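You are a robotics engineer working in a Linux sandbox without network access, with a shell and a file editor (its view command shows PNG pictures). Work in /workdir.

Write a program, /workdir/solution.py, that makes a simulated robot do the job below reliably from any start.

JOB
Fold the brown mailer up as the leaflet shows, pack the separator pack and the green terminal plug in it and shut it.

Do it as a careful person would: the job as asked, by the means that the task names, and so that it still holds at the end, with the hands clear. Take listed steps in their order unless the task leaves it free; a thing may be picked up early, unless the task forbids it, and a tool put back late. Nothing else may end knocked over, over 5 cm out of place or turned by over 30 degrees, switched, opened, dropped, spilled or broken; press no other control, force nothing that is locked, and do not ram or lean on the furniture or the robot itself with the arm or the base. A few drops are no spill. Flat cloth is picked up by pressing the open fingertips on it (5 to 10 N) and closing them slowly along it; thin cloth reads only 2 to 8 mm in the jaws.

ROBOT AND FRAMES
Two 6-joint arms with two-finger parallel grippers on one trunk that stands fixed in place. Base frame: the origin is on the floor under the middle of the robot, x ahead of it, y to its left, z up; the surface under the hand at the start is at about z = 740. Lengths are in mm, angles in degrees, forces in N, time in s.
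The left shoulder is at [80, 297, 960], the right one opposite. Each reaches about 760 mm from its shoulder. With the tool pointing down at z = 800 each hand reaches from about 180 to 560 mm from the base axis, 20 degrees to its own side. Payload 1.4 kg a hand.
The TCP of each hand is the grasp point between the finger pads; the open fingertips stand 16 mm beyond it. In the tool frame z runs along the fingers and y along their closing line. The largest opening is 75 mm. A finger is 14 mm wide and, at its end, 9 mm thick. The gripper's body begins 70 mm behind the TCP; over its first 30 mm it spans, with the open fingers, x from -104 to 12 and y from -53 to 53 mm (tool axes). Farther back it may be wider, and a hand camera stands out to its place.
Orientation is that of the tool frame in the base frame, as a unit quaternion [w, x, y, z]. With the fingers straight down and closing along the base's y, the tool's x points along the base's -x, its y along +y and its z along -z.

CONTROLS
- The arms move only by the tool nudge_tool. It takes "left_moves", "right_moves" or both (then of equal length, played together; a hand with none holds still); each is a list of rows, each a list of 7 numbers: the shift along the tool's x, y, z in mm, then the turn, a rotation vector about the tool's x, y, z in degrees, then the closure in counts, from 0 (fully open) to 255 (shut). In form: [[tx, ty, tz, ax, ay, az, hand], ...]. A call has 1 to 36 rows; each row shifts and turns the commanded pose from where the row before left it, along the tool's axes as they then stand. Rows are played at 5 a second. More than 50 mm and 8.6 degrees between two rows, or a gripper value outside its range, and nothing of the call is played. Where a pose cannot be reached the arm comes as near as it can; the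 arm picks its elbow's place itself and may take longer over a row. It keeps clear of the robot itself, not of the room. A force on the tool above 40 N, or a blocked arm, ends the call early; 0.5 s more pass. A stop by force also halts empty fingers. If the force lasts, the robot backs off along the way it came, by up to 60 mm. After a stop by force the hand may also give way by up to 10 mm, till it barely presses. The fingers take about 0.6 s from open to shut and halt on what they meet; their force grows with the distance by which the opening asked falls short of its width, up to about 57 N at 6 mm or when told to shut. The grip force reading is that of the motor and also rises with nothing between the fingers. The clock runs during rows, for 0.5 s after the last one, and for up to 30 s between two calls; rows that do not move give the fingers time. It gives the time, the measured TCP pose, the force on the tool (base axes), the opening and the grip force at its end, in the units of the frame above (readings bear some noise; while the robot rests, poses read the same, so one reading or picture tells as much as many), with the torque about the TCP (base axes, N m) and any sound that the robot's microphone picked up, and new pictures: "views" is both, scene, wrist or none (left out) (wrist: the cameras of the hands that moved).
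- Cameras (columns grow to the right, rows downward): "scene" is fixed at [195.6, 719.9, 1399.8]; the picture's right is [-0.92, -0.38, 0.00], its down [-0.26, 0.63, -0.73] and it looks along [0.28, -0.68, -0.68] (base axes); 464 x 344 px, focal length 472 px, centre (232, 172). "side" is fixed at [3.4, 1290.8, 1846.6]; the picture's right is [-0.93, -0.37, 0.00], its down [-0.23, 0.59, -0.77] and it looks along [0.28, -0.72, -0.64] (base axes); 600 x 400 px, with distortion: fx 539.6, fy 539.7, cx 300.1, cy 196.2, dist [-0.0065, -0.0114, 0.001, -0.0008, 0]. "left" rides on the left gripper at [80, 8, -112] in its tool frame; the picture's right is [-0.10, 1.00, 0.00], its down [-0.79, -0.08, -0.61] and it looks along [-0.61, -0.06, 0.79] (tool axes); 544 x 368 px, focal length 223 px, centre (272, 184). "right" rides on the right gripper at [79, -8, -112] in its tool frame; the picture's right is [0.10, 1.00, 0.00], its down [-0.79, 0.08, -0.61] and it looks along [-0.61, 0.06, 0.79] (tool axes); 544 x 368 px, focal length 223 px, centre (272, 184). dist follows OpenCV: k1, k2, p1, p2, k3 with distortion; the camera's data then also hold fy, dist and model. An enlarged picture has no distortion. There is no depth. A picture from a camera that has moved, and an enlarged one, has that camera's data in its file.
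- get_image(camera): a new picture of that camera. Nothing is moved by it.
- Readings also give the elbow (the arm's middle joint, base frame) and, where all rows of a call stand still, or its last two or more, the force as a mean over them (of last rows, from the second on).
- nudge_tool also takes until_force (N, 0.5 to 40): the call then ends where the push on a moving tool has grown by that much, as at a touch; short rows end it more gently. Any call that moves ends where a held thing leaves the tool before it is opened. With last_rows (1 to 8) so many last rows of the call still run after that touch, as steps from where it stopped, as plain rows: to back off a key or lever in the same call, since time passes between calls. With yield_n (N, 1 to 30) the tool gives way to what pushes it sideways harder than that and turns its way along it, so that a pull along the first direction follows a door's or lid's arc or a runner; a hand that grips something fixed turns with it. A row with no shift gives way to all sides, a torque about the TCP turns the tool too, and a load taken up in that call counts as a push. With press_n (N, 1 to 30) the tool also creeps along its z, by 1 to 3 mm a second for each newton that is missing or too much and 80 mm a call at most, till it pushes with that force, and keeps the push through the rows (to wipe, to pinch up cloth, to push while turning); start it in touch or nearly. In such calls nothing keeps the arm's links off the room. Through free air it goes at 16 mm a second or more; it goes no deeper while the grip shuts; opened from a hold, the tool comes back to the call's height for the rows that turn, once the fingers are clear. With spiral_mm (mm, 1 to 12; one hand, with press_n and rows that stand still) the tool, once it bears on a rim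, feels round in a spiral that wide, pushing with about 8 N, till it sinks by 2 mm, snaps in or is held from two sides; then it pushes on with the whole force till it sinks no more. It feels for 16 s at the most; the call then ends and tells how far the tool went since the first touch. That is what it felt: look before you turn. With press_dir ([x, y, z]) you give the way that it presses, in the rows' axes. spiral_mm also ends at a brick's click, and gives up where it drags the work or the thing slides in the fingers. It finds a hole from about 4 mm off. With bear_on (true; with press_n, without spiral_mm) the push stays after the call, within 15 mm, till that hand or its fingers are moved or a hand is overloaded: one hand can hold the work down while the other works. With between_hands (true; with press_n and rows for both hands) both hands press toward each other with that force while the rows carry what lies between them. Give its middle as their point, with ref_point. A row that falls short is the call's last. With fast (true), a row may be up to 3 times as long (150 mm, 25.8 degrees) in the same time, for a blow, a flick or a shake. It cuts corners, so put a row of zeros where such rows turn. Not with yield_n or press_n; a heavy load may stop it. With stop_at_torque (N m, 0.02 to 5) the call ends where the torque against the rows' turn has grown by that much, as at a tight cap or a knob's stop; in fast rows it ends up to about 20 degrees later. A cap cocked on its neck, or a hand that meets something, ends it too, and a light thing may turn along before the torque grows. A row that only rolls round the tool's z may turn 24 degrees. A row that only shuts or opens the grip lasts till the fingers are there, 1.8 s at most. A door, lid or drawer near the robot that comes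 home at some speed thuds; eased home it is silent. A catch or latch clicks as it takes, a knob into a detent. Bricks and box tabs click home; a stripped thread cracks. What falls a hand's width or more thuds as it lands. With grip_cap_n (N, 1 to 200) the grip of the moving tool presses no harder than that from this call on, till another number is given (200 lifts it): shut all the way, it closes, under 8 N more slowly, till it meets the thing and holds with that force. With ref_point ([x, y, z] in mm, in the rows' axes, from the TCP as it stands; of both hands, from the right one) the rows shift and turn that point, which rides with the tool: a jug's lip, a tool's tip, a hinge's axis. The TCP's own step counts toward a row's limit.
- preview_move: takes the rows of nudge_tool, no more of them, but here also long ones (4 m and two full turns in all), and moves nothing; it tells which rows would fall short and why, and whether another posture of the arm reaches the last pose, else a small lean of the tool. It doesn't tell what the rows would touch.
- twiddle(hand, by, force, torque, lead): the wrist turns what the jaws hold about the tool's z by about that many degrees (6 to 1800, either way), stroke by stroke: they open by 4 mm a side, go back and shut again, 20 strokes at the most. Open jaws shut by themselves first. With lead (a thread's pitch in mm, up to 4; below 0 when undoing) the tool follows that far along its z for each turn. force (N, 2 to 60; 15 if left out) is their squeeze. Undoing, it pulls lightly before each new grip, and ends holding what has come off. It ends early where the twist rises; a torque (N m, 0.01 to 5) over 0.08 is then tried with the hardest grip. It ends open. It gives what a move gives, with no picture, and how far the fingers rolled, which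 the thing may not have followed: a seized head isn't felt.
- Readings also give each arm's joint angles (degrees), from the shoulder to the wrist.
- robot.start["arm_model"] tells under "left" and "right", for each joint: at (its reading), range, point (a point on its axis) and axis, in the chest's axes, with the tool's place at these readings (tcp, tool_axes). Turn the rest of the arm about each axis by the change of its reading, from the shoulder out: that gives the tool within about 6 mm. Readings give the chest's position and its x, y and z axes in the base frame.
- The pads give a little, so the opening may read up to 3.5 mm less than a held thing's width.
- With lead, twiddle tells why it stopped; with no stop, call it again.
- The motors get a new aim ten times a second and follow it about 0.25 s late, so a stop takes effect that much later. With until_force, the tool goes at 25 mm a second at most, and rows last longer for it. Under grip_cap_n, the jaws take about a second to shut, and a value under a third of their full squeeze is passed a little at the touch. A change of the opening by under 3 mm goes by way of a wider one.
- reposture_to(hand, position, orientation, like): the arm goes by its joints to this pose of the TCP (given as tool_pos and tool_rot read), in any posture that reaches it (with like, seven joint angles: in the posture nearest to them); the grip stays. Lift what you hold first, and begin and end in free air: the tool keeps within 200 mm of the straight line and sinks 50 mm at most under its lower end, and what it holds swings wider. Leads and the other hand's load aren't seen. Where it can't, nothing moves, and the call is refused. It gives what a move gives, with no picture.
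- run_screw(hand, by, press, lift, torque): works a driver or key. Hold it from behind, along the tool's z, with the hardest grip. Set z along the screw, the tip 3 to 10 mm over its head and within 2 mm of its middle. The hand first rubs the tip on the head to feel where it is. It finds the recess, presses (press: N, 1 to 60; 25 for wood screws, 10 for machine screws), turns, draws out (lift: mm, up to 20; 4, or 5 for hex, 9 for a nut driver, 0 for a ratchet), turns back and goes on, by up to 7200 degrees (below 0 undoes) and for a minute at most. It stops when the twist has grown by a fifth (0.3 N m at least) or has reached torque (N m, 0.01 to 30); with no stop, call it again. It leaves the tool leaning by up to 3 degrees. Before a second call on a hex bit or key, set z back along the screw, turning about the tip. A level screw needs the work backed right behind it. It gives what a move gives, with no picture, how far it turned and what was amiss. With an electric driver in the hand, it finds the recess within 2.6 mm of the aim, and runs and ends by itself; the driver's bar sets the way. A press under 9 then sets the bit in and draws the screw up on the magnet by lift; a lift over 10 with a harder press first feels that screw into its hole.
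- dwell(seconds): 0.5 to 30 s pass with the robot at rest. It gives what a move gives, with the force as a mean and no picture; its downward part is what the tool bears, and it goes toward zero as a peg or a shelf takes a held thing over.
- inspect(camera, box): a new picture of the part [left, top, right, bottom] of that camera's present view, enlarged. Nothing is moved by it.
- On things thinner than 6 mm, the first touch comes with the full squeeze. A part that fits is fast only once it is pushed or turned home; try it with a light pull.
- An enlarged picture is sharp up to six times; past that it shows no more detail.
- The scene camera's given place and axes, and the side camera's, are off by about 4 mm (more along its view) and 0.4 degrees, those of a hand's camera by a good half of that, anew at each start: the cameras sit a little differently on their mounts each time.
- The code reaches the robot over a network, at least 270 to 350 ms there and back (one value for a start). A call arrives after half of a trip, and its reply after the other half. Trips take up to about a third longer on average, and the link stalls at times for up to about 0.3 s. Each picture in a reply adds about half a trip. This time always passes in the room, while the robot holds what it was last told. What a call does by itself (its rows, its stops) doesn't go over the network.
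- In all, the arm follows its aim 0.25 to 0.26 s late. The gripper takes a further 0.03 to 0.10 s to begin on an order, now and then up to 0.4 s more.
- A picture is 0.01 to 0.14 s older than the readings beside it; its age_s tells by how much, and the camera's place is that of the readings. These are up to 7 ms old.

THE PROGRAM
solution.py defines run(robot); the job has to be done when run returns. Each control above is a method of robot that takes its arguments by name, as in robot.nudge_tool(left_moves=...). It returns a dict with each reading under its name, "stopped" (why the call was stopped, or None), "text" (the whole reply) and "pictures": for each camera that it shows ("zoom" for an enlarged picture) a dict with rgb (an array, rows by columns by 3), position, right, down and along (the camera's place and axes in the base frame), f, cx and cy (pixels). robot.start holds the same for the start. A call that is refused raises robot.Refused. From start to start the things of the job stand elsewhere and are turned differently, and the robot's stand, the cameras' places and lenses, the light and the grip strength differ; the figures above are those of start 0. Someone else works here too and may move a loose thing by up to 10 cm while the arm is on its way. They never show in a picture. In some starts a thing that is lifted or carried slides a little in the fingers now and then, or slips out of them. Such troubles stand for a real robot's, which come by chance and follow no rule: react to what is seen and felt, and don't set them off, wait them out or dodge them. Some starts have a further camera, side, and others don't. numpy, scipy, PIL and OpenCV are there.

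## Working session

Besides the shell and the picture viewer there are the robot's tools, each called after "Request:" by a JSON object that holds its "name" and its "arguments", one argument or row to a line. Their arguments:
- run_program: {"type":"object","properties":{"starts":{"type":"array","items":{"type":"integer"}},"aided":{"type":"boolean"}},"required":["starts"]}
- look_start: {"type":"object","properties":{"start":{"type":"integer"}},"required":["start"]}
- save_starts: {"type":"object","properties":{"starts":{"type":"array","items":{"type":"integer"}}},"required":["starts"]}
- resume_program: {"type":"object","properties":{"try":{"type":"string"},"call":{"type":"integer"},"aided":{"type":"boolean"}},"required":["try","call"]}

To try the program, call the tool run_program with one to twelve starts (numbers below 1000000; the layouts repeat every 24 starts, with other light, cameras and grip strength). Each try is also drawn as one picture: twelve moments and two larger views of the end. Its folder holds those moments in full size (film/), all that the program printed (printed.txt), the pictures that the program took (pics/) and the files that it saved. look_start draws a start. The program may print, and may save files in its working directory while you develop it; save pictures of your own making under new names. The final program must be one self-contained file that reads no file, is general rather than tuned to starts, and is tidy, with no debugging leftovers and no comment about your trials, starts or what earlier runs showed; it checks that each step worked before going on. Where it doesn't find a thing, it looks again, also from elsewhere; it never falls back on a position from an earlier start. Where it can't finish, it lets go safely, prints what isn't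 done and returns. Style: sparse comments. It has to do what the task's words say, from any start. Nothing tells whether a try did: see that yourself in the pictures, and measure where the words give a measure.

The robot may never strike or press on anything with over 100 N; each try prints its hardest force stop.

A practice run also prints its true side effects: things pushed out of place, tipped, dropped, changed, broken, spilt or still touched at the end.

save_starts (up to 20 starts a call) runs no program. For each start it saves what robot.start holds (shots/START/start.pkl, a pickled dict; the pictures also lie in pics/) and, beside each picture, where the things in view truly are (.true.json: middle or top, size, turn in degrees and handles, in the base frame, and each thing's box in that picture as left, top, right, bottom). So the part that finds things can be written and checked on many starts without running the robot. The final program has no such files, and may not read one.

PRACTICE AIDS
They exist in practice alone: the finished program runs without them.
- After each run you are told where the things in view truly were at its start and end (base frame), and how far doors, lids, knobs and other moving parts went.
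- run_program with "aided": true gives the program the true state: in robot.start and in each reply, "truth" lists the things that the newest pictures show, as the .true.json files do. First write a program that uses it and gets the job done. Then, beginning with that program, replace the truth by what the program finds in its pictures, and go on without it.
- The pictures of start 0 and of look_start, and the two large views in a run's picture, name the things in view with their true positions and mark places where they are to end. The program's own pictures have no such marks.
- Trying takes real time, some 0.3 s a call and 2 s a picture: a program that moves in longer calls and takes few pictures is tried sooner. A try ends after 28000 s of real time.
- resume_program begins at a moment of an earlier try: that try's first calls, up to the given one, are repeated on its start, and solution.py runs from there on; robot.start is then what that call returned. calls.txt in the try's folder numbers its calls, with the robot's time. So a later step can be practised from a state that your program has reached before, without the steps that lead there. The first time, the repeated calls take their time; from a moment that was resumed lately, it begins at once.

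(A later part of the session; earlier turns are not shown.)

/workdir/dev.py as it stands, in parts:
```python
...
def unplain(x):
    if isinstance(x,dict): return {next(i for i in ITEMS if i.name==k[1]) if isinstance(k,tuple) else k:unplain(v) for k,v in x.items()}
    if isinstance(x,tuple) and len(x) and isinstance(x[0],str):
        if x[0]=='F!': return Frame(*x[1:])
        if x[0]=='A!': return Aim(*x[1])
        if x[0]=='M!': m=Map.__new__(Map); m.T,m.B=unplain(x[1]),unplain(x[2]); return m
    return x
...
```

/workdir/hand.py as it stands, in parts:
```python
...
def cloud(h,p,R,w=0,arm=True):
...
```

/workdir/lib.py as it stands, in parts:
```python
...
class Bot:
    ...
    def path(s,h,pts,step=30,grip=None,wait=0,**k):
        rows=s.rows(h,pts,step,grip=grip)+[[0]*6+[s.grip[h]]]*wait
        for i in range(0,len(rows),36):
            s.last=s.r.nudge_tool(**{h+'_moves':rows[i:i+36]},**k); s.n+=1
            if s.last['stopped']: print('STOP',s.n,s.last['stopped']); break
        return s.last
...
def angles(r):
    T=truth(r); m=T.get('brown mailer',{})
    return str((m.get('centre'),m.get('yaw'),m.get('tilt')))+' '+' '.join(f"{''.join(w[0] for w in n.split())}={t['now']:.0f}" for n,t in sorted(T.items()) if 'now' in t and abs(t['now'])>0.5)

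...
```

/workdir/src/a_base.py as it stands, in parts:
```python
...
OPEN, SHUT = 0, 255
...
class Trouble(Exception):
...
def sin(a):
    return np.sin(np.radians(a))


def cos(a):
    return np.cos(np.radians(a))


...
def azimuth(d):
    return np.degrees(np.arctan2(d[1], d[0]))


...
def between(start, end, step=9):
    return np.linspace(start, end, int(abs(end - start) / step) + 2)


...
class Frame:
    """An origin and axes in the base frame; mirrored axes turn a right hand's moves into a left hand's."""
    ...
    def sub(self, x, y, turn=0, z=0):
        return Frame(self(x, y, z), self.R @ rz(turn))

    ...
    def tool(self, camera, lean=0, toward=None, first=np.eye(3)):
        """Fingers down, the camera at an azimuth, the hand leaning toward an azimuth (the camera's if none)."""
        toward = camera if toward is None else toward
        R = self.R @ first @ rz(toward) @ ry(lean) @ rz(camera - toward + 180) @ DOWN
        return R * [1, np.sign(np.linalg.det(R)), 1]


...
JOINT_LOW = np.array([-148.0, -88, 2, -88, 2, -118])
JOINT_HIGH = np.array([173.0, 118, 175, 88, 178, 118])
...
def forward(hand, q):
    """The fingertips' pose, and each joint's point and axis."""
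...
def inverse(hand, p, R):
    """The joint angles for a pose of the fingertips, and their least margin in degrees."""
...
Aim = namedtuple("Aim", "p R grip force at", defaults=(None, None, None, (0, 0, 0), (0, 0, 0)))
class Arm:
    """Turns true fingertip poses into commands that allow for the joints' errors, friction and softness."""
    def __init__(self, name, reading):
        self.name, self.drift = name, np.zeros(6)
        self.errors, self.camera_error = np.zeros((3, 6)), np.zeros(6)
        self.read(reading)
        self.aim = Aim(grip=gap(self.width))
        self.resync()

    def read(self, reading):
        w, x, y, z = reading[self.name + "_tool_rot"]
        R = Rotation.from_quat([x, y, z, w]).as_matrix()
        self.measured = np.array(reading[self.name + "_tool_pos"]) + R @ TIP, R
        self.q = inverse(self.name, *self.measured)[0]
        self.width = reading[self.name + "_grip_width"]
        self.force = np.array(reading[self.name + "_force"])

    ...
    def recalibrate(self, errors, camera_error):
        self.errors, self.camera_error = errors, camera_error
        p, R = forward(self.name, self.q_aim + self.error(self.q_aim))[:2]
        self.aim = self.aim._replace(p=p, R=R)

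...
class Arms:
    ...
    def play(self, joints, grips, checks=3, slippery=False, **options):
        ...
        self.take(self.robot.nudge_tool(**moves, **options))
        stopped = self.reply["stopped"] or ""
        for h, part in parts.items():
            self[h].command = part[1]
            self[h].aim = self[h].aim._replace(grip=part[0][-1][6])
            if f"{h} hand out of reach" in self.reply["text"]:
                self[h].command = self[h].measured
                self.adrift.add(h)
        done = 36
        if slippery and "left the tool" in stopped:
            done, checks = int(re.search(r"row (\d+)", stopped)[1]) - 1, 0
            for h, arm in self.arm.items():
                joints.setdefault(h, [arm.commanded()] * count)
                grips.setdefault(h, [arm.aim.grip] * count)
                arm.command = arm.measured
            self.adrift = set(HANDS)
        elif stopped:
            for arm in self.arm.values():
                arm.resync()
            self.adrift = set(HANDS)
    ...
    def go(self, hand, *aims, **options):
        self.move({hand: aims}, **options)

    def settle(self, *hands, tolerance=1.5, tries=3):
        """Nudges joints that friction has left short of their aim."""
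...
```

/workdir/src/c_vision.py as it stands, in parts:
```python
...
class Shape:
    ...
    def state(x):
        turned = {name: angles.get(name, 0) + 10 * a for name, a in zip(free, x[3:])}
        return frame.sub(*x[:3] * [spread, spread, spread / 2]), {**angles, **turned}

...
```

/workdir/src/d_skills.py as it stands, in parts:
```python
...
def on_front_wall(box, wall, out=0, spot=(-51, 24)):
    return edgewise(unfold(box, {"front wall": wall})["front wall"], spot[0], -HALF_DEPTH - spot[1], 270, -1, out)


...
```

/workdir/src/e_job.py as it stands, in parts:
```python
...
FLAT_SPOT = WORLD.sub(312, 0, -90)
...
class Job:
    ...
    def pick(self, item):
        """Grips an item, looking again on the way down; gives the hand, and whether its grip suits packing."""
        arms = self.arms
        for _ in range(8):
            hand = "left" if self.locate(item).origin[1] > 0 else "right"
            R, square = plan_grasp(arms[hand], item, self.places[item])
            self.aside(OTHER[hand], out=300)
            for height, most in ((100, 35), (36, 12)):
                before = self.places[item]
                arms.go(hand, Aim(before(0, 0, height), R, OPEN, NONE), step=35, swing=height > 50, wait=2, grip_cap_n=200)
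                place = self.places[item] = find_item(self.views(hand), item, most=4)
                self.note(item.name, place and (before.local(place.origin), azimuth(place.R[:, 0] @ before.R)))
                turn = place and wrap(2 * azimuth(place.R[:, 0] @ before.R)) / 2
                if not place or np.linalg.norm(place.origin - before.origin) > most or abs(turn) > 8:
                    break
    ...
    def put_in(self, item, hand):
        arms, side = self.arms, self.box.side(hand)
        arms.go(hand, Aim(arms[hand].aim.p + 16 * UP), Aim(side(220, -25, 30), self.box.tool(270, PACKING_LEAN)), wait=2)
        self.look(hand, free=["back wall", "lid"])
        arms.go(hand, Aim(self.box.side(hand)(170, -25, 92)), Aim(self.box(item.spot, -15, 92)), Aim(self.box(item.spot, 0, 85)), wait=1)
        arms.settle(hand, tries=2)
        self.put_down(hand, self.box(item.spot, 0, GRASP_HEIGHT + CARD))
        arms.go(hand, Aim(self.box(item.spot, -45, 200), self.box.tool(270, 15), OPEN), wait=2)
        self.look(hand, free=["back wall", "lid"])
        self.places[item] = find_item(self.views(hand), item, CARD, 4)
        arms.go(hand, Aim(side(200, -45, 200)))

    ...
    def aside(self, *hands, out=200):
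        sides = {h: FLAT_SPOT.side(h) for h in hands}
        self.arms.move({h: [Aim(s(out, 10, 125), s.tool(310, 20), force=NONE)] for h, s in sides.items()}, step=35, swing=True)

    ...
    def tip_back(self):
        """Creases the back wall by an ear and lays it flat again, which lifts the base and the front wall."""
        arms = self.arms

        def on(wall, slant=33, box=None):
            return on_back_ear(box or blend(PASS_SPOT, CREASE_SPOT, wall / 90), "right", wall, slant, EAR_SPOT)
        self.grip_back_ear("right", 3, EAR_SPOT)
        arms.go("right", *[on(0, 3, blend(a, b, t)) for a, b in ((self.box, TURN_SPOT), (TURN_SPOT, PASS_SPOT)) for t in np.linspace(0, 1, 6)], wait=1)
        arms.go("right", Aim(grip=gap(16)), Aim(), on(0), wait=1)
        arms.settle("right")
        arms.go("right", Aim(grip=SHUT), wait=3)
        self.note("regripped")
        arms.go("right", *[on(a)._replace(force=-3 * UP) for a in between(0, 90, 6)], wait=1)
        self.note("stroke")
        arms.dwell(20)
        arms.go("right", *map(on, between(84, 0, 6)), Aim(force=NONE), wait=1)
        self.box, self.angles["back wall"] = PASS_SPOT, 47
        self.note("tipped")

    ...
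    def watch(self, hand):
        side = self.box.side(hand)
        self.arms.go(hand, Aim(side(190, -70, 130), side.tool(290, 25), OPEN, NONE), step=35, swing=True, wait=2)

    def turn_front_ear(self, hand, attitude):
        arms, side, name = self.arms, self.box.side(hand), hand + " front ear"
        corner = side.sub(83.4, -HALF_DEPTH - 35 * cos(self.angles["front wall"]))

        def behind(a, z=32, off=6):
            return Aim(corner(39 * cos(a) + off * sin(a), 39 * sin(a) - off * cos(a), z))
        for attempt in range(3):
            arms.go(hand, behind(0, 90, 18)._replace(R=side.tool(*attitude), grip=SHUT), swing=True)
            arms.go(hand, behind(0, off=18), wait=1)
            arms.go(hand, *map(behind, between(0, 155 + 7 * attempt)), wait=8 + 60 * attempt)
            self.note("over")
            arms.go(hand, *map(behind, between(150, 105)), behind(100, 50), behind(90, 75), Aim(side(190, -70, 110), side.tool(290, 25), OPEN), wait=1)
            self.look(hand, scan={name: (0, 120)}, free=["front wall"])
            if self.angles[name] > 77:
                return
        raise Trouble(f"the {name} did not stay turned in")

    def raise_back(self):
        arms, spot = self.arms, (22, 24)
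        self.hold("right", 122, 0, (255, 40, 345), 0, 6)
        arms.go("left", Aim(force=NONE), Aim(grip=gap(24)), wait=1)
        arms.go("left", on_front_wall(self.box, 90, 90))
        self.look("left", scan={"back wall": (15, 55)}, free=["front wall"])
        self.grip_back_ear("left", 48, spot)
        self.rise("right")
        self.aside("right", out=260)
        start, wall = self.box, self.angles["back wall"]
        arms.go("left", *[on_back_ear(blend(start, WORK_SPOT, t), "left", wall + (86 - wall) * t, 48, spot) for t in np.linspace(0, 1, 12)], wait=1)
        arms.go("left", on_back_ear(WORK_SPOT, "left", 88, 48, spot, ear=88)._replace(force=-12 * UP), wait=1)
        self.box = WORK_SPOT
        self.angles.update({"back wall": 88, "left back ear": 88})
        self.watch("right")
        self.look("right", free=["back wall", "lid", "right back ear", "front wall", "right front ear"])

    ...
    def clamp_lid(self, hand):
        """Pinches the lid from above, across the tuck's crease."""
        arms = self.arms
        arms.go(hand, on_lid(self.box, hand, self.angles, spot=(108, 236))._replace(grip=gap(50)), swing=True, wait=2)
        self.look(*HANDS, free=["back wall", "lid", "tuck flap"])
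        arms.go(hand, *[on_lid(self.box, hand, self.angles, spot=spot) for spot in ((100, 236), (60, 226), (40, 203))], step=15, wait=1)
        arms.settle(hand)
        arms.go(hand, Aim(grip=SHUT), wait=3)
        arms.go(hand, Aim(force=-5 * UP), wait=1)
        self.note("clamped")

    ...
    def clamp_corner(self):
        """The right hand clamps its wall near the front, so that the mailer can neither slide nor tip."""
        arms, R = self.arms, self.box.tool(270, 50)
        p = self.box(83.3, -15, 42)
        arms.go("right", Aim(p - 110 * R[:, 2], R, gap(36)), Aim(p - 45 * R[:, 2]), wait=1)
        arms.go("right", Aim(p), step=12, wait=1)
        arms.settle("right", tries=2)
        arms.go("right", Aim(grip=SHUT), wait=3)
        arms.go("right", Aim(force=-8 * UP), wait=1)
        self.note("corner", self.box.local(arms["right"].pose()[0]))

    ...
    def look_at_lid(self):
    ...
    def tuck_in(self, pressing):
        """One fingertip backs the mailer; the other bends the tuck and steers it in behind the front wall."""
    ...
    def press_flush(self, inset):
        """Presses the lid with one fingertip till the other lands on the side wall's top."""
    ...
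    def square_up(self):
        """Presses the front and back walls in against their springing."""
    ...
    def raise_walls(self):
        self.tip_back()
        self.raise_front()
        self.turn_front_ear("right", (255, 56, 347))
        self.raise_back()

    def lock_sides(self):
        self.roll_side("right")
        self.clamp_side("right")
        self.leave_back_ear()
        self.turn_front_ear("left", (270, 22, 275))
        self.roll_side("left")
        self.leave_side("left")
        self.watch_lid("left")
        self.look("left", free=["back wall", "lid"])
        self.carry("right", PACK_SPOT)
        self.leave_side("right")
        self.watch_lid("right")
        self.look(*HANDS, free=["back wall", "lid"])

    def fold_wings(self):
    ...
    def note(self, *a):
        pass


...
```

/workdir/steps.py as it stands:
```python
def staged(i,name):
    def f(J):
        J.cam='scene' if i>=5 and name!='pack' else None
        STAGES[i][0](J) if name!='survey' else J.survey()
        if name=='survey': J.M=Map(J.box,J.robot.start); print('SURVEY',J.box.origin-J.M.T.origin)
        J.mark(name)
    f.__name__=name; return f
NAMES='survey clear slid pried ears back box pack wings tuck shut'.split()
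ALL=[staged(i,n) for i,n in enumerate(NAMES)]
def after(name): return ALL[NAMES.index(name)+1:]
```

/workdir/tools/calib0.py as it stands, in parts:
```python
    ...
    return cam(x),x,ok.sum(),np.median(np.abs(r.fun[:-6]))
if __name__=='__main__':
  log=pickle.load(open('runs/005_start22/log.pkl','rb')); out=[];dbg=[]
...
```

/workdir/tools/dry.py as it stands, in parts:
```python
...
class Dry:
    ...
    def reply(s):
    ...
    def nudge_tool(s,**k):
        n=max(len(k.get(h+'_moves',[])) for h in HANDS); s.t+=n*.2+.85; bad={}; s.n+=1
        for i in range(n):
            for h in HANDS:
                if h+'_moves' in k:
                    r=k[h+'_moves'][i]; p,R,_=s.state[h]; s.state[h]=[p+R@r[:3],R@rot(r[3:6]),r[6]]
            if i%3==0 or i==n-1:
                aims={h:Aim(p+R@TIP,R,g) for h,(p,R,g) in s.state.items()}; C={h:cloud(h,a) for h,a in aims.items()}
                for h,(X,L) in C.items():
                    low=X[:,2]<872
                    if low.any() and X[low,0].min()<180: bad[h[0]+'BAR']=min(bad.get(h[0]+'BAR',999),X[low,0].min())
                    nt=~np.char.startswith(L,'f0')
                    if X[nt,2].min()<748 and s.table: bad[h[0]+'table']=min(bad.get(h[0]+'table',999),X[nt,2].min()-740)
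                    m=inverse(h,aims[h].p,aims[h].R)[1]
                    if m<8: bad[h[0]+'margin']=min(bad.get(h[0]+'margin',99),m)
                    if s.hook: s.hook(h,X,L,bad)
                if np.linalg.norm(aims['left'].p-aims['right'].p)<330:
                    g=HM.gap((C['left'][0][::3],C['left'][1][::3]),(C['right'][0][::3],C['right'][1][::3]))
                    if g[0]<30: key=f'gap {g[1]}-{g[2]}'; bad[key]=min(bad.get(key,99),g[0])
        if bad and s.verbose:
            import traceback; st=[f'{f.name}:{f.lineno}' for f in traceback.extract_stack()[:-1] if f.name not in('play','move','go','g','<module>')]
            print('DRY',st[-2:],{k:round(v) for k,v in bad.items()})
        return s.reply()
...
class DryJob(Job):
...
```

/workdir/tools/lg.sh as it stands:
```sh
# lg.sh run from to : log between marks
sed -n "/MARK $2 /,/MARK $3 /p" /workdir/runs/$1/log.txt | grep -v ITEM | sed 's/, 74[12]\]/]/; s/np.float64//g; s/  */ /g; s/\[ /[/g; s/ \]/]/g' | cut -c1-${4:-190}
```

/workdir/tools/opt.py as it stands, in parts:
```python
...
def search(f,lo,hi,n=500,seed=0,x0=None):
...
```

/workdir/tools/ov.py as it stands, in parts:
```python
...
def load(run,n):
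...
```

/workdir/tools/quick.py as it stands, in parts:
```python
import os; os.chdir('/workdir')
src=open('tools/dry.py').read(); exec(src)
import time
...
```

```bash
cd /workdir; for s in 37 57 64 41 48; do echo == $s; tools/lg.sh 084_start$s wings tuck 200 | sed -n 2,3p; done; grep -B3 -A2 DOUBT runs/084_start37/log.txt | cut -c1-220; n=$(grep "MARK wings" runs/084_start57/log.txt | cut -d' ' -f4); sed -n "$n,$((n+28))p" runs/084_start57/calls.txt | tr '\n' ';'; ls runs/084_start57/pics | grep png | tail -75 | head -24 | tr '\n' ' '
```

```text
== 37
 DOUBT (489, (0.6839160839160839), np.float32(0.14461984)) (489, (0.6839160839160839), np.float32(0.14353766)) ([490, -96], -41, 0) bw=84 fw=87 llw=98 lwt=86 rlw=96 w 40.3 75.1 el[-1. -1.1 -1.5] F[6.1
L35 lr 489 0.68 err[-7.4 -2.2] 0.2 | bw=81 l=3 tf=-9 | ([490, -96], -41, 0) bw=84 fw=87 llw=98 lwt=86 rlw=96
== 57
L36 lr 521 0.73 err[-4.7 -0.5] 0.9 | bw=84 l=0 tf=2 | ([488, -78], -39, 0) bw=85 fw=87 llw=95 lwt=86 rlw=96
 corner [87.7 -7.9 53.8] ([511, -57], -37, 0) bw=85 fw=88 llw=95 lwt=86 l=6 riw=95 rlw=96 rwt=85 w 30.3 5.6 el[-2.6 0.9 -2.3] F[-5.2 -0.9 -1.3] er[4.4 7.1 11.8] F[0.9 0. 8.6]
== 64
L35 lr 491 0.72 err[-2.8 1.6] 1.6 | bw=83 l=2 tf=0 | ([459, -83], -40, 0) bw=87 llw=95 rlw=97 rwt=85
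 corner [90.1 -7.2 56.6] ([483, -59], -37, 0) bw=87 fw=88 llw=95 l=5 riw=95 rlw=96 rwt=85 w 30.3 5.2 el[-2.3 1.3 -3.9] F[-5.1 0.5 -0.2] er[6.8 7.8 14.6] F[-0.5 -0.7 10.9]
== 41
L37 lr 484 0.71 err[-5.7 2.2] 0.3 | bw=86 l=-0 tf=-3 | ([483, -74], -38, 0) bw=87 fw=87 llw=95 lwt=86 rlw=98
 corner [84.6 -17.2 40.2] ([483, -74], -38, 0) bw=87 fw=87 llw=95 lwt=86 riw=94 rlw=98 rwt=86 w 29.9 5.6 el[-3.1 -0.8 -1.3] F[-1.8 1.3 -0.9] er[1.3 -2.2 -1.8] F[-0.4 0.5 6.7]
== 48
L35 lr 522 0.72 err[-5.2 0.5] -0.3 | bw=82 l=3 tf=-3 | ([475, -95], -41, 0) bw=85 fw=87 llw=99 rlw=95
 corner [83.4 -17.4 39.5] ([476, -95], -42, 0) bw=85 fw=87 llw=99 rlw=95 w 30.2 5.4 el[0.7 -2.5 -0.4] F[2.7 0.4 -0.2] er[0.1 -2.4 -2.5] F[1.4 2.3 6.5]
   ITEM 577 green [400. -40. 754.  -2.] 3
   over ([406, -13, 744], -94, 3) bw=85 llw=165 lwt=86 rwt=86 w 0.3 1.4 el[ 0.6 -1.   0.1] F[-3.5 -4.7  1.3] er[ 3.1  3.3 -4.4] F[1.4 2.5 3.5]
L32 l 308 0.67 err[-0.5 -5.8] -0.3 | llw=97 l=-1 | ([407, -13, 741], -93, 0) bw=85 fw=87 llw=98 lwt=86 rwt=86
   DOUBT (617, np.float64(0.8581363004172462), np.float32(0.13588387)) (615, np.float64(0.8577405857740585), np.float32(0.13575672)) ([407, -13, 741], -93, 0) bw=85 llw=98 lwt=86 rwt=86 w 49.6 75.3
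L33 lr 617 0.86 err[ 0.4 -2.8] -0.1 | bw=82 l=1 tf=0 | ([407, -13, 741], -93, 0) bw=85 llw=98 lwt=86 rwt=86
   clamped ([407, -14, 741], -93, 0) bw=85 fw=87 llw=98 lwt=86 rwt=86 w 1.3 75.3 el[ 0.2 -0.6 -1.6] F[0.9 1.2 6.2]
--
MARK wings call 625 t 893.4
   ITEM 627 separ [ 466.  -81.  751. -134.] 0
   ITEM 627 green [ 504. -118.  751.   49.] 0
   DOUBT (489, np.float64(0.6839160839160839), np.float32(0.14461984)) (489, np.float64(0.6839160839160839), np.float32(0.14353766)) ([490, -96, 741], -41, 0) bw=84 fw=87 llw=98 lwt=86 rlw=96 w 40.3 75.1 el[-1.  -1.1 -1.
L35 lr 489 0.68 err[-7.4 -2.2] 0.2 | bw=81 l=3 tf=-9 | ([490, -96, 741], -41, 0) bw=84 fw=87 llw=98 lwt=86 rlw=96
   ITEM 650 separ [ 482.  -68.  751. -128.] 0
748 1036.5 s get_image;749 1038.0 s preview_move;750 1041.8 s nudge_tool;751 1042.8 s nudge_tool;752 1043.8 s nudge_tool;753 1044.2 s preview_move;754 1045.6 s nudge_tool;755 1045.9 s preview_move;756 1047.5 s nudge_tool;757 1047.9 s preview_move;758 1052.0 s nudge_tool;759 1052.4 s get_image;760 1052.8 s get_image;761 1053.9 s preview_move;762 1055.9 s nudge_tool;763 1056.2 s preview_move;764 1058.0 s nudge_tool;765 1058.3 s preview_move;766 1060.9 s nudge_tool;767 1061.2 s preview_move;768 1063.0 s nudge_tool;769 1064.0 s nudge_tool;770 1065.1 s nudge_tool;771 1065.4 s preview_move;772 1067.0 s nudge_tool;773 1067.3 s preview_move;774 1068.7 s nudge_tool;775 1069.0 s get_image;776 1070.2 s nudge_tool;540_left.png 543_left.png 560_right.png 567_scene.png 570_scene.png 574_scene.png 577_scene.png 581_scene.png 597_left.png 604_scene.png 607_left.png 614_scene.png 617_scene.png 623_scene.png 626_scene.png 636_left.png 649_left.png 650_right.png 655_left.png 658_left.png 671_left.png 688_left.png 689_left.png 696_right.png 
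```

```bash
cd /workdir; python3 - <<'E'
p='src/e_job.py'; s=open(p).read()
old=s[s.index("        arms, R = self.arms, self.box.tool(270, 50)"):s.index('''        arms.go("right", Aim(grip=SHUT), wait=3)
        arms.go("right", Aim(force=-8 * UP), wait=1)''')]
new='''        arms = self.arms
        arms.go("right", Aim(self.box(83.3, -60, 110), self.box.tool(270, 50), gap(36)), Aim(self.box(83.3, -17, 84)), wait=1)
        arms.settle("right", tries=2)
        arms.go("right", Aim(self.box(83.3, -17, 44)), step=8, wait=2)
'''
s=s.replace(old,new); open(p,'w').write(s)
E
cat > tools/gaps.py <<'E'
# least hand-hand gap (command space) per call site, with each layout's own calibration: gaps.py part nparts [stages]
import os,sys,collections,traceback; os.chdir('/workdir')
ARGS=sys.argv[1:]
exec(open('tools/dry.py').read())
def cal(lay):
    for d in sorted(glob.glob('runs/08*_start*'))[::-1]:
        if int(d.split('start')[1])%24==lay and os.path.exists(d+'/mark_survey.pkl'): return unplain(pickle.load(open(d+'/mark_survey.pkl','rb'))[1])
class G(Dry):
    def nudge_tool(s,**k):
        n=max(len(k.get(h+'_moves',[])) for h in HANDS)
        st=[f'{f.name}:{f.lineno}' for f in traceback.extract_stack()[:-1] if f.name not in('play','move','go','g','<module>','settle','insist')][-2:]
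        for i in range(n):
            for h in HANDS:
                if h+'_moves' in k:
                    r=k[h+'_moves'][i]; p,R,_=s.state[h]; s.state[h]=[p+R@r[:3],R@rot(r[3:6]),r[6]]
            if s.on and (i%2==0 or i==n-1):
                aims={h:Aim(p+R@TIP,R,g) for h,(p,R,g) in s.state.items()}
                if np.linalg.norm(aims['left'].p-aims['right'].p)<300:
                    C=[]
                    for h,a in aims.items():
                        key=(h,a.p.tobytes(),a.R.tobytes(),a.grip)
                        if s.cache.get(h,(0,))[0]!=key: X,L=cloud(h,a); s.cache[h]=key,(X[::4],L[::4])
                        C.append(s.cache[h][1])
                    d,ii=cKDTree(C[0][0]).query(C[1][0],distance_upper_bound=60); j=np.argmin(d)
                    if d[j]<60: s.out[tuple(st)]=min(s.out.get(tuple(st),(99,)),(round(d[j]),i+1,str(C[0][1][ii[j]]),str(C[1][1][j])))
        return s.reply()
class Q(DryJob):
    def look(s,*h,scan={},free=(),least=0):
        if 'tuck flap' in scan or 'lid' in scan: return 200,.9
        if 'back wall' in scan: s.angles['back wall']=31; return 200,.9
        return DryJob.look(s,*h,scan=scan,free=free)
def one(lay,names):
    D=G(22); D.on=False; D.cache={}; D.out={}; J=Q(D); J.box=FLAT_SPOT; c=cal(lay)
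    for h in HANDS: J.arms[h].recalibrate(c[h]['errors'],c[h]['camera_error'])
    J.aside(*HANDS)
    def shut(): J.tuck_in(True); J.look_at_lid(); J.press_flush(0); J.square_up(); J.look_at_lid()
    def wings(): J.angles.update({'lid':0,'tuck flap':0}); J.fold_wings()
    for n,f in (('lift',J.lift_flaps),('ears',J.crease_back_ears),('walls',J.raise_walls),('lock',J.lock_sides),('wings',wings),('tuck',J.bend_tuck),('shut',shut)):
        D.on=not names or n in names
        try: f()
        except Trouble as e: print(lay,n,'TROUBLE',e)
    return D.out
if __name__=='__main__':
    lays=list(map(int,ARGS[0].split(','))) if ARGS[0]!='all' else range(24)
    from multiprocessing import Pool
    def f(l): return one(l,ARGS[1:])
    with Pool(2) as P: res=dict(zip(lays,P.map(f,lays,1)))
    keys=list(dict.fromkeys(k for r in res.values() for k in r))
    for k in keys:
        v=sorted((r[k],l) for l,r in res.items() if k in r)
        if v[0][0][0]<42: print(*k,v[0][0][1:],' '.join(f'{g[0]}@{l}' for g,l in v[:5]),'| med',v[len(v)//2][0][0])
E
time python3 tools/gaps.py all
```

```text
Still running in the background as job /tmp/bash_jobs.1000/e0c8c85ad922 (pid 5584).
```

```bash
cat /tmp/bash_jobs.1000/e0c8c85ad922/stdout /tmp/bash_jobs.1000/e0c8c85ad922/stderr
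```

```text
5 walls TROUBLE the right hand cannot reach [ 392. -101.  830.]
5 lock TROUBLE the left hand cannot reach [274.  72. 820.]
5 wings TROUBLE the right hand cannot reach [399. -83. 866.]
7 walls TROUBLE the right hand cannot reach [ 392. -101.  830.]
7 lock TROUBLE the left hand cannot reach [274.  72. 820.]
7 wings TROUBLE the right hand cannot reach [399. -83. 866.]
12 walls TROUBLE the right hand cannot reach [ 392. -101.  830.]
12 lock TROUBLE the left hand cannot reach [274.  72. 820.]
12 wings TROUBLE the right hand cannot reach [390. -81. 860.]
16 walls TROUBLE the right hand cannot reach [ 392. -101.  830.]
16 lock TROUBLE the left hand cannot reach [274.  72. 820.]
16 wings TROUBLE the right hand cannot reach [390. -81. 860.]
20 walls TROUBLE the right hand cannot reach [ 392. -101.  830.]
20 lock TROUBLE the left hand cannot reach [274.  72. 820.]
20 wings TROUBLE the right hand cannot reach [399. -83. 866.]
lock_sides:696 roll_side:410 (23, 'j5', 'body') 1@12 1@16 2@5 2@2 5@7 | med 2
lock_sides:696 roll_side:413 (3, 'j5', 'body') 0@2 0@7 0@0 0@16 1@12 | med 50
lock_sides:696 roll_side:416 (1, 'body', 'body') 0@0 0@16 1@2 1@5 1@7 | med 50
lock_sides:696 roll_side:417 (1, 'body', 'body') 0@12 1@2 1@5 1@16 1@0 | med 51
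lock_sides:696 roll_side:422 (3, 'f2+', 'body') 0@2 0@16 0@7 1@0 1@5 | med 52
lock_sides:696 roll_side:426 (1, 'f2+', 'body') 0@16 0@5 1@0 1@12 1@20 | med 1
lock_sides:697 clamp_side:446 (3, 'l4', 'j5') 0@2 1@0 1@5 1@12 1@16 | med 1
lock_sides:697 clamp_side:447 (1, 'l4', 'j5') 0@2 1@5 1@20 1@7 1@16 | med 1
lock_sides:697 clamp_side:448 (1, 'f2+', 'body') 0@20 0@5 0@7 1@12 1@16 | med 1
lock_sides:698 leave_back_ear:451 (3, 'body', 'body') 0@2 0@5 1@0 1@16 1@20 | med 1
fold_wings:711 watch_lid:509 (1, 'j5', 'j4') 2@12 3@16 4@5 4@7 4@20 | med 4
bend_tuck:560 turn_tuck:537 (19, 'body', 'body') 20@11 29@8 29@21 30@18 31@12 | med 37
bend_tuck:560 turn_tuck:540 (1, 'body', 'body') 20@11 29@8 29@21 30@18 31@12 | med 37
turn_tuck:541 release:179 (3, 'body', 'body') 36@11 37@22 39@6 41@1 41@8 | med 44
shut:36 tuck_in:600 (13, 'body', 'f1+') 1@7 7@0 7@20 12@2 15@16 | med 43
shut:36 tuck_in:601 (1, 'body', 'f1-') 1@7 5@0 7@20 12@2 15@16 | med 17
shut:36 tuck_in:602 (1, 'body', 'f1-') 1@7 9@0 10@20 15@2 18@12 | med 20
tuck_in:604 steer:586 (1, 'body', 'f1-') 4@7 12@0 12@20 16@2 19@16 | med 21
tuck_in:604 steer:588 (1, 'body', 'f2-') 13@7 27@20 30@0 40@2 40@5 | med 40
tuck_in:605 steer:586 (3, 'body', 'body') 3@7 14@20 16@0 25@2 26@5 | med 25
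tuck_in:605 steer:588 (1, 'body', 'f2+') 2@7 14@20 16@0 25@2 26@5 | med 25
tuck_in:607 steer:586 (1, 'body', 'body') 1@7 9@20 11@0 18@2 19@5 | med 19
tuck_in:607 steer:588 (1, 'body', 'body') 1@7 10@20 11@0 26@12 57@3 | med 11
tuck_in:609 steer:586 (1, 'body', 'body') 1@7 11@20 13@0 20@2 22@5 | med 22
tuck_in:609 steer:588 (1, 'body', 'body') 1@7 17@20 18@0 24@2 25@5 | med 24
tuck_in:610 steer:586 (1, 'body', 'body') 4@7 17@20 20@0 25@2 25@5 | med 25
tuck_in:612 press_home:620 (1, 'body', 'body') 8@7 23@20 26@0 30@2 30@5 | med 30
tuck_in:612 press_home:622 (7, 'f0-', 'body') 1@7 1@20 2@0 2@5 4@2 | med 52
tuck_in:612 press_home:626 (1, 'f0+', 'body') 1@7 2@20 5@0 6@5 7@2 | med 44
tuck_in:612 press_home:628 (1, 'body', 'body') 1@7 2@12 2@20 3@0 3@2 | med 47
shut:36 square_up:647 (3, 'body', 'body') 17@7 27@3 32@19 32@20 35@0 | med 42
raise_front:348 watch:361 (7, 'l4', 'body') 35@11 42@6 44@8 44@12 45@21 | med 49
raise_walls:691 raise_front:352 (1, 'l4', 'f2+') 37@11 45@6 46@12 47@1 47@8 | med 51
raise_walls:691 raise_front:356 (15, 'l4', 'f2+') 37@11 45@6 46@12 47@22 47@1 | med 50
raise_walls:692 turn_front_ear:372 (19, 'body', 'f1+') 15@11 17@18 19@9 19@15 20@1 | med 21
raise_walls:692 turn_front_ear:374 (1, 'body', 'f1+') 21@11 24@3 26@18 26@9 26@22 | med 29
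lock_sides:699 turn_front_ear:372 (19, 'body', 'j5') 26@3 34@19 34@23 35@22 35@4 | med 41
lock_sides:699 turn_front_ear:374 (1, 'body', 'j5') 31@3 38@22 39@19 39@23 40@4 | med 47
fold_wings:713 fold_wing:496 (21, 'body', 'body') 26@3 31@19 34@23 35@22 36@4 | med 38
fold_wings:713 fold_wing:497 (1, 'body', 'body') 24@3 30@19 31@23 32@22 33@4 | med 36
fold_wings:713 fold_wing:500 (1, 'body', 'body') 29@3 34@19 36@22 36@23 37@4 | med 40
fold_wings:717 fold_wing:496 (21, 'body', 'body') 29@22 32@14 33@3 33@19 35@6 | med 38
fold_wings:717 fold_wing:497 (1, 'body', 'body') 25@22 30@3 30@14 30@19 32@6 | med 35
fold_wings:717 fold_wing:500 (1, 'body', 'body') 30@22 35@3 35@14 35@19 37@10 | med 39
turn_tuck:542 watch_front:512 (1, 'body', 'f2+') 38@11 41@6 41@22 42@8 43@9 | med 45
tuck_in:610 steer:588 (1, 'body', 'body') 4@7 19@20 31@12 | med 19

real	12m0.911s
user	20m41.857s
sys	0m2.218s
```

```bash
cd /workdir; cat > /tmp/e1.py <<'E'
import os,sys; os.chdir('/workdir'); sys.argv=['x','1']
src=open('tools/gaps.py').read().split("if __name__")[0]; exec(src)
def look_state(run,n):
    raw,before,k,after,T=pickle.load(open(f'/workdir/runs/{run}/look{n:03d}.pkl','rb')); return Frame(*after[:2]),after[2]
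B,ang=look_state('084_start35',18); c=cal(11); print(B.origin,azimuth(B.R[:,0]))
class P(Dry):
    def nudge_tool(s,**k):
        n=max(len(k.get(h+'_moves',[])) for h in HANDS); out=[]
        for i in range(n):
            for h in HANDS:
                if h+'_moves' in k:
                    r=k[h+'_moves'][i]; p,R,_=s.state[h]; s.state[h]=[p+R@r[:3],R@rot(r[3:6]),r[6]]
            if s.on:
                a={h:Aim(p+R@TIP,R,g) for h,(p,R,g) in s.state.items()}; Cr=cloud('right',a['right'])
                g1=HM.gap(cloud('left',a['left']),Cr); g2=HM.gap(cloud('left',Aim(*forward('left',J.arms['left'].q_aim)[:2],255)),Cr)
                q,m=inverse('right',a['right'].p,a['right'].R)
                out.append(f'{i+1}:{g1[0]:.0f}/{g2[0]:.0f} {g1[1]}-{g1[2]} m{m:.0f}')
        if out: print(' | '.join(out)); print(q)
        return s.reply()
D=P(22); D.on=False; J=Q(D); J.box=B; J.angles=dict(ang)
for h in HANDS: J.arms[h].recalibrate(c[h]['errors'],c[h]['camera_error']); print(h,c[h]['errors'][0])
J.aside(*HANDS); J.arms.go('left',on_front_wall(B,90,0,(-45,23.2))._replace(grip=SHUT),swing=True); J.arms.go('left',Aim(force=-12*UP)); J.watch('right'); D.on=True
J.turn_front_ear("right", (255, 56, 347))
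E
python3 /tmp/e1.py; sed -n 408,418p runs/084_start35/calls.txt | tr '\n' ';'; grep -A6 "^L.* r .*bw=3. fw" runs/080_start35/log.txt | cut -c1-330
```

```text
[347.6  36.2 740. ] -45.97919711005787
left [ 2.4 -0.8  0.8 -4.8 -0.9  0.6]
right [-3.   1.1 -0.6  1.2 -1.7 -3.9]
1:40/40 l4-body m46 | 2:45/45 l4-body m42 | 3:50/50 l4-body m39 | 4:55/54 l4-body m35 | 5:59/58 l4-body m31 | 6:62/62 l4-body m27 | 7:66/65 l4-body m24 | 8:69/69 l4-body m20 | 9:66/64 body-f0+ m16 | 10:61/59 body-f0+ m13 | 11:58/56 body-f0+ m9
[ 14.4  60.6  65.6  79.2  39.2 -25.5]
1:60/66 body-f0+ m13 | 2:67/78 body-f0+ m15 | 3:79/90 body-f0+ m18 | 4:79/90 body-f0+ m18
[ 14.4  67.6  66.9  70.5  39.2 -25.5]
1:73/85 body-f0+ m15 | 2:73/85 body-f0+ m14 | 3:73/84 body-f0+ m13 | 4:72/83 body-f0+ m12 | 5:70/81 body-f0+ m12 | 6:68/78 body-f0+ m12 | 7:67/76 body-f0+ m13 | 8:64/73 body-f0+ m14 | 9:58/66 body-f0+ m15 | 10:49/58 body-f0+ m16 | 11:44/53 body-f0+ m18 | 12:40/47 body-f0+ m20 | 13:35/42 body-f1+ m22 | 14:30/37 body-f1+ m24 | 15:25/32 body-f1+ m26 | 16:20/27 body-f1+ m28 | 17:16/23 body-f1+ m30 | 18:12/19 body-f1+ m32 | 19:9/15 body-f1+ m34 | 20:9/15 body-f1+ m34 | 21:9/15 body-f1+ m34 | 22:9/15 body-f1+ m34 | 23:9/15 body-f1+ m34 | 24:9/15 body-f1+ m34 | 25:9/15 body-f1+ m34 | 26:9/15 body-f1+ m34 | 27:9/15 body-f1+ m34
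[25.6 61.7 73.6 54.5 35.7 -9. ]
1:16/18 body-f1+ m31 | 2:21/24 body-f1+ m30 | 3:26/29 body-f1+ m28 | 4:31/34 body-f1+ m26 | 5:35/39 body-f1+ m24 | 6:40/44 body-f1+ m23 | 7:45/49 j5-body m21 | 8:30/42 body-f0+ m18 | 9:26/37 body-f0+ m15 | 10:28/31 body-f0+ m12 | 11:11/8 body-f0+ m17 | 12:16/15 j5-f1+ m20 | 13:20/23 j5-f1+ m23 | 14:25/26 l4-f1+ m27 | 15:29/31 l4-f1+ m30 | 16:34/33 l4-f2+ m34 | 17:35/35 l4-f2+ m38 | 18:37/36 l4-f2+ m42 | 19:37/37 l4-f2+ m46 | 20:36/36 l4-f2+ m51 | 21:32/33 l4-body m55 | 22:32/33 l4-body m55
[ 21.3  20.9 105.1  32.8  74.8 -39.3]
408 604.3 s get_image;409 605.3 s preview_move;410 608.4 s nudge_tool;411 608.8 s preview_move;412 610.6 s nudge_tool;413 611.1 s preview_move;414 617.3 s nudge_tool;415 617.7 s get_image;416 618.2 s preview_move;417 621.7 s nudge_tool;L20 r 283 0.87 err[-1.   0.4] 0.4 | bw=30 fw=90 | ([341, 52, 741], -44, 0) bw=32 fw=91 lbe=95 liw=15 riw=20
   over ([341, 52, 741], -44, 0) bw=32 fw=91 lbe=95 liw=15 rfe=146 riw=20 w 1.4 0.0 el[-1.3 -2.3 -1.4] F[-4.  -0.9 10.9] er[ 8.2  4.  -4.2] F[ 4.1  5.7 -3.2]
L21 r 271 0.91 err[0.3 1. ] 0.5 | rfe=54 fw=91 | ([341, 52, 741], -44, 0) bw=32 fw=91 lbe=95 liw=15 rfe=146 riw=20
TROUBLE right hand would fall short: row 1, 2, 3, 4, 5, 6, 7, 8 (row 1: the arm would meet the other arm; short by 17.0 mm and 7.0 degrees; another posture of the arm reaches the last pose) ['f:4', 'raise_walls:624', 'turn_front_ear:364'] call 444 t 654.0 ([341, 52, 741], -44, 0) bw=32 fw=91 lbe=95 liw=15 rfe=146 riw=20
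```

```bash
cd /workdir; python3 - <<'E'
p='src/e_job.py'; s=open(p).read()
old=s[s.index("    def turn_front_ear(self"):s.index("    def raise_back(self")]
new='''    def turn_front_ear(self, hand, camera, leans, toward):
        """Sweeps an ear in with a fingertip; the hand leans from the first angle to the second on the way."""
        arms, side, name = self.arms, self.box.side(hand), hand + " front ear"
        corner = side.sub(83.4, -HALF_DEPTH - 35 * cos(self.angles["front wall"]))

        def behind(a, z=32, off=6):
            return Aim(corner(39 * cos(a) + off * sin(a), 39 * sin(a) - off * cos(a), z),
                       side.tool(camera, np.interp(a, (0, 90), leans), toward), SHUT)
        for attempt in range(3):
            arms.go(hand, behind(0, 90, 18), swing=True)
            arms.go(hand, behind(0, off=18), wait=1)
            arms.go(hand, *map(behind, between(0, 155 + 7 * attempt)), wait=8 + 60 * attempt)
            self.note("over")
            arms.go(hand, *map(behind, between(150, 105)), behind(100, 50), behind(90, 68, 20), behind(80, 75, 55),
                    Aim(side(190, -70, 110), side.tool(290, 25)), Aim(grip=OPEN), wait=2)
            self.look(hand, scan={name: (0, 120)}, free=["front wall"])
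            if self.angles[name] > 77:
                return
        raise Trouble(f"the {name} did not stay turned in")

'''
s=s.replace(old,new)
s=s.replace('self.turn_front_ear("right", (255, 56, 347))','self.turn_front_ear("right", 255, (42, 56), 347)')
s=s.replace('self.turn_front_ear("left", (270, 22, 275))','self.turn_front_ear("left", 270, (22, 22), 275)')
open(p,'w').write(s)
p='src/a_base.py'; s=open(p).read()
s=s.replace('''        if slippery and "left the tool" in stopped:
            done, checks = int(re.search(r"row (\\d+)", stopped)[1]) - 1, 0
''','''        done, near = 36, "near the other arm" in stopped
        if near or slippery and "left the tool" in stopped:
            done, checks = int(re.search(r"row (\\d+)", stopped)[1]) - (not near), 0
''').replace('''        done = 36
        done, near''','''        done, near''')
open(p,'w').write(s)
E
sed -n '/    def play/,/    def reaches/p' src/a_base.py
sed -i 's/J.turn_front_ear("right", (255, 56, 347))/J.turn_front_ear("right", 255, (42, 56), 347)/' /tmp/e1.py; python3 /tmp/e1.py | tail -2
cat > tools/margins.py <<'E'
# least joint margin per call site, all layouts, box poses jittered
import os,sys; os.chdir('/workdir'); sys.argv=['x','1']
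exec(open('tools/gaps.py').read().split("if __name__")[0])
OUT={}; LAY=[0]; solve0=Arm.solve; cmd0=Arm.commands
def commands(s,steps):
    st=tuple(f'{f.name}:{f.lineno}' for f in traceback.extract_stack()[:-1] if f.name not in('play','move','go','g','<module>','settle','insist'))[-2:]
    if 'reaches' not in st[-1]:
        for a in steps:
            t,q,m=solve0(s,a); j=np.argmin(np.minimum(q-JOINT_LOW,JOINT_HIGH-q))
            d=OUT.setdefault(st,{}); d[LAY[0]]=min(d.get(LAY[0],(99,)),(round(m),s.name[0]+str(j+1),round(q[j])))
    return cmd0(s,steps)
def soft(s,aim):
    t,q,m=solve0(s,aim); return t,q,(m if sys._getframe(1).f_code.co_name!='commands' else max(m,0))
Arm.commands=commands; Arm.solve=soft
for lay in range(24): LAY[0]=lay; one(lay,['none'])
for k,d in OUT.items():
    v=sorted((x,l) for l,x in d.items())
    if v[0][0][0]<9: print(*k,v[0][0][1:],' '.join(f'{g[0]}@{l}' for g,l in v[:5]),'| med',v[len(v)//2][0][0])
E
time python3 tools/margins.py
```

```text
    def play(self, joints, grips, checks=3, slippery=False, **options):
        """Plays joint commands; a slippery move goes on when what lay between the fingers leaves them."""
        count = self.halve(joints, grips)
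        parts = {h: self[h].rows(joints[h][:36], grips[h][:36]) for h in joints}
        moves = {h + "_moves": part[0] for h, part in parts.items()}
        preview = self.robot.preview_move(**moves)["text"] if checks else ""
        if "fall short" in preview:
            if checks > 1 and self.skirt(joints, grips, preview):
                return self.play(joints, grips, checks - 1, slippery, **options)
            self.hold_still(joints)
            raise Trouble(preview)
        self.take(self.robot.nudge_tool(**moves, **options))
        stopped = self.reply["stopped"] or ""
        for h, part in parts.items():
            self[h].command = part[1]
            self[h].aim = self[h].aim._replace(grip=part[0][-1][6])
            if f"{h} hand out of reach" in self.reply["text"]:
                self[h].command = self[h].measured
                self.adrift.add(h)
        done, near = 36, "near the other arm" in stopped
        if near or slippery and "left the tool" in stopped:
            done, checks = int(re.search(r"row (\d+)", stopped)[1]) - (not near), 0
            for h, arm in self.arm.items():
                joints.setdefault(h, [arm.commanded()] * count)
                grips.setdefault(h, [arm.aim.grip] * count)
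                arm.command = arm.measured
            self.adrift = set(HANDS)
        elif stopped:
            for arm in self.arm.values():
                arm.resync()
            self.adrift = set(HANDS)
            raise Stopped(stopped)
        if done < count:
            self.play({h: joints[h][done:] for h in joints}, {h: grips[h][done:] for h in joints}, checks and 3, slippery)

    def reaches(self, hand, aim, margin=3):
1:55/65 j5-body m28 | 2:59/68 j5-body m26 | 3:59/68 j5-body m24 | 4:60/69 j5-body m22 | 5:59/69 j5-body m21 | 6:59/69 j5-body m20 | 7:57/68 j5-body m19 | 8:56/65 j5-body m18 | 9:54/62 j5-body m17 | 10:51/59 j5-body m17 | 11:49/56 j5-body m18 | 12:41/48 j5-body m20 | 13:35/42 body-f1+ m22 | 14:30/37 body-f1+ m24 | 15:25/32 body-f1+ m26 | 16:20/27 body-f1+ m28 | 17:16/23 body-f1+ m30 | 18:12/19 body-f1+ m32 | 19:9/15 body-f1+ m34 | 20:9/15 body-f1+ m34 | 21:9/15 body-f1+ m34 | 22:9/15 body-f1+ m34 | 23:9/15 body-f1+ m34 | 24:9/15 body-f1+ m34 | 25:9/15 body-f1+ m34 | 26:9/15 body-f1+ m34 | 27:9/15 body-f1+ m34
[25.6 61.7 73.6 54.5 35.7 -9. ]
raise_walls:693 tip_back:325 ('r6', 111) 5@11 5@15 6@8 6@16 6@18 | med 7
raise_walls:695 turn_front_ear:374 ('r4', 81) 5@5 5@7 5@20 6@0 6@12 | med 9
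raise_walls:695 turn_front_ear:376 ('r4', 108) -22@7 -22@20 -21@5 -21@12 -20@0 | med -18
raise_back:385 hold:274 ('r4', 87) -1@7 0@5 0@12 0@20 1@0 | med 3
raise_back:385 hold:281 ('r4', 82) 4@5 4@7 4@20 5@0 5@12 | med 8
raise_back:390 rise:284 ('r4', 83) 3@5 3@7 3@20 4@0 4@2 | med 7
raise_back:391 aside:183 ('r4', 81) 5@7 6@5 6@20 7@0 7@2 | med 9
bend_tuck:563 turn_tuck:540 ('l4', -80) 6@9 6@15 6@19 6@20 6@22 | med 9
bend_tuck:563 turn_tuck:543 ('l4', -80) 6@9 6@15 6@19 6@20 6@22 | med 9
bend_tuck:563 turn_tuck:548 ('l4', -79) 6@8 6@12 6@16 6@18 9@4 | med 10
bend_tuck:563 turn_tuck:552 ('l5', 169) 7@12 8@2 8@3 8@8 8@11 | med 10
bend_tuck:563 turn_tuck:555 ('l5', 171) 5@12 6@2 6@3 6@8 6@11 | med 8Traceback (most recent call last):
  File "/tmp/e1.py", line 23, in <module>
    J.turn_front_ear("right", 255, (42, 56), 347)
    ~~~~~~~~~~~~~~~~^^^^^^^^^^^^^^^^^^^^^^^^^^^^^
  File "/workdir/src/e_job.py", line 376, in turn_front_ear
    arms.go(hand, *map(behind, between(150, 105)), behind(100, 50), behind(90, 68, 20), behind(80, 75, 55),
    ~~~~~~~^^^^^^^^^^^^^^^^^^^^^^^^^^^^^^^^^^^^^^^^^^^^^^^^^^^^^^^^^^^^^^^^^^^^^^^^^^^^^^^^^^^^^^^^^^^^^^^^
            Aim(side(190, -70, 110), side.tool(290, 25)), Aim(grip=OPEN), wait=2)
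            ^^^^^^^^^^^^^^^^^^^^^^^^^^^^^^^^^^^^^^^^^^^^^^^^^^^^^^^^^^^^^^^^^^^^^
  File "/workdir/src/a_base.py", line 358, in go
    self.move({hand: aims}, **options)
    ~~~~~~~~~^^^^^^^^^^^^^^^^^^^^^^^^^
  File "/workdir/src/a_base.py", line 350, in move
    plans = {h: self[h].commands(s) for h, s in steps.items()}
                ~~~~~~~~~~~~~~~~^^^
  File "/workdir/src/a_base.py", line 232, in commands
    raise Trouble(f"the {self.name} hand cannot reach {aim.p.round()}")
Trouble: the right hand cannot reach [431. -84. 815.]

real	3m58.049s
user	3m54.638s
sys	0m0.362s
```

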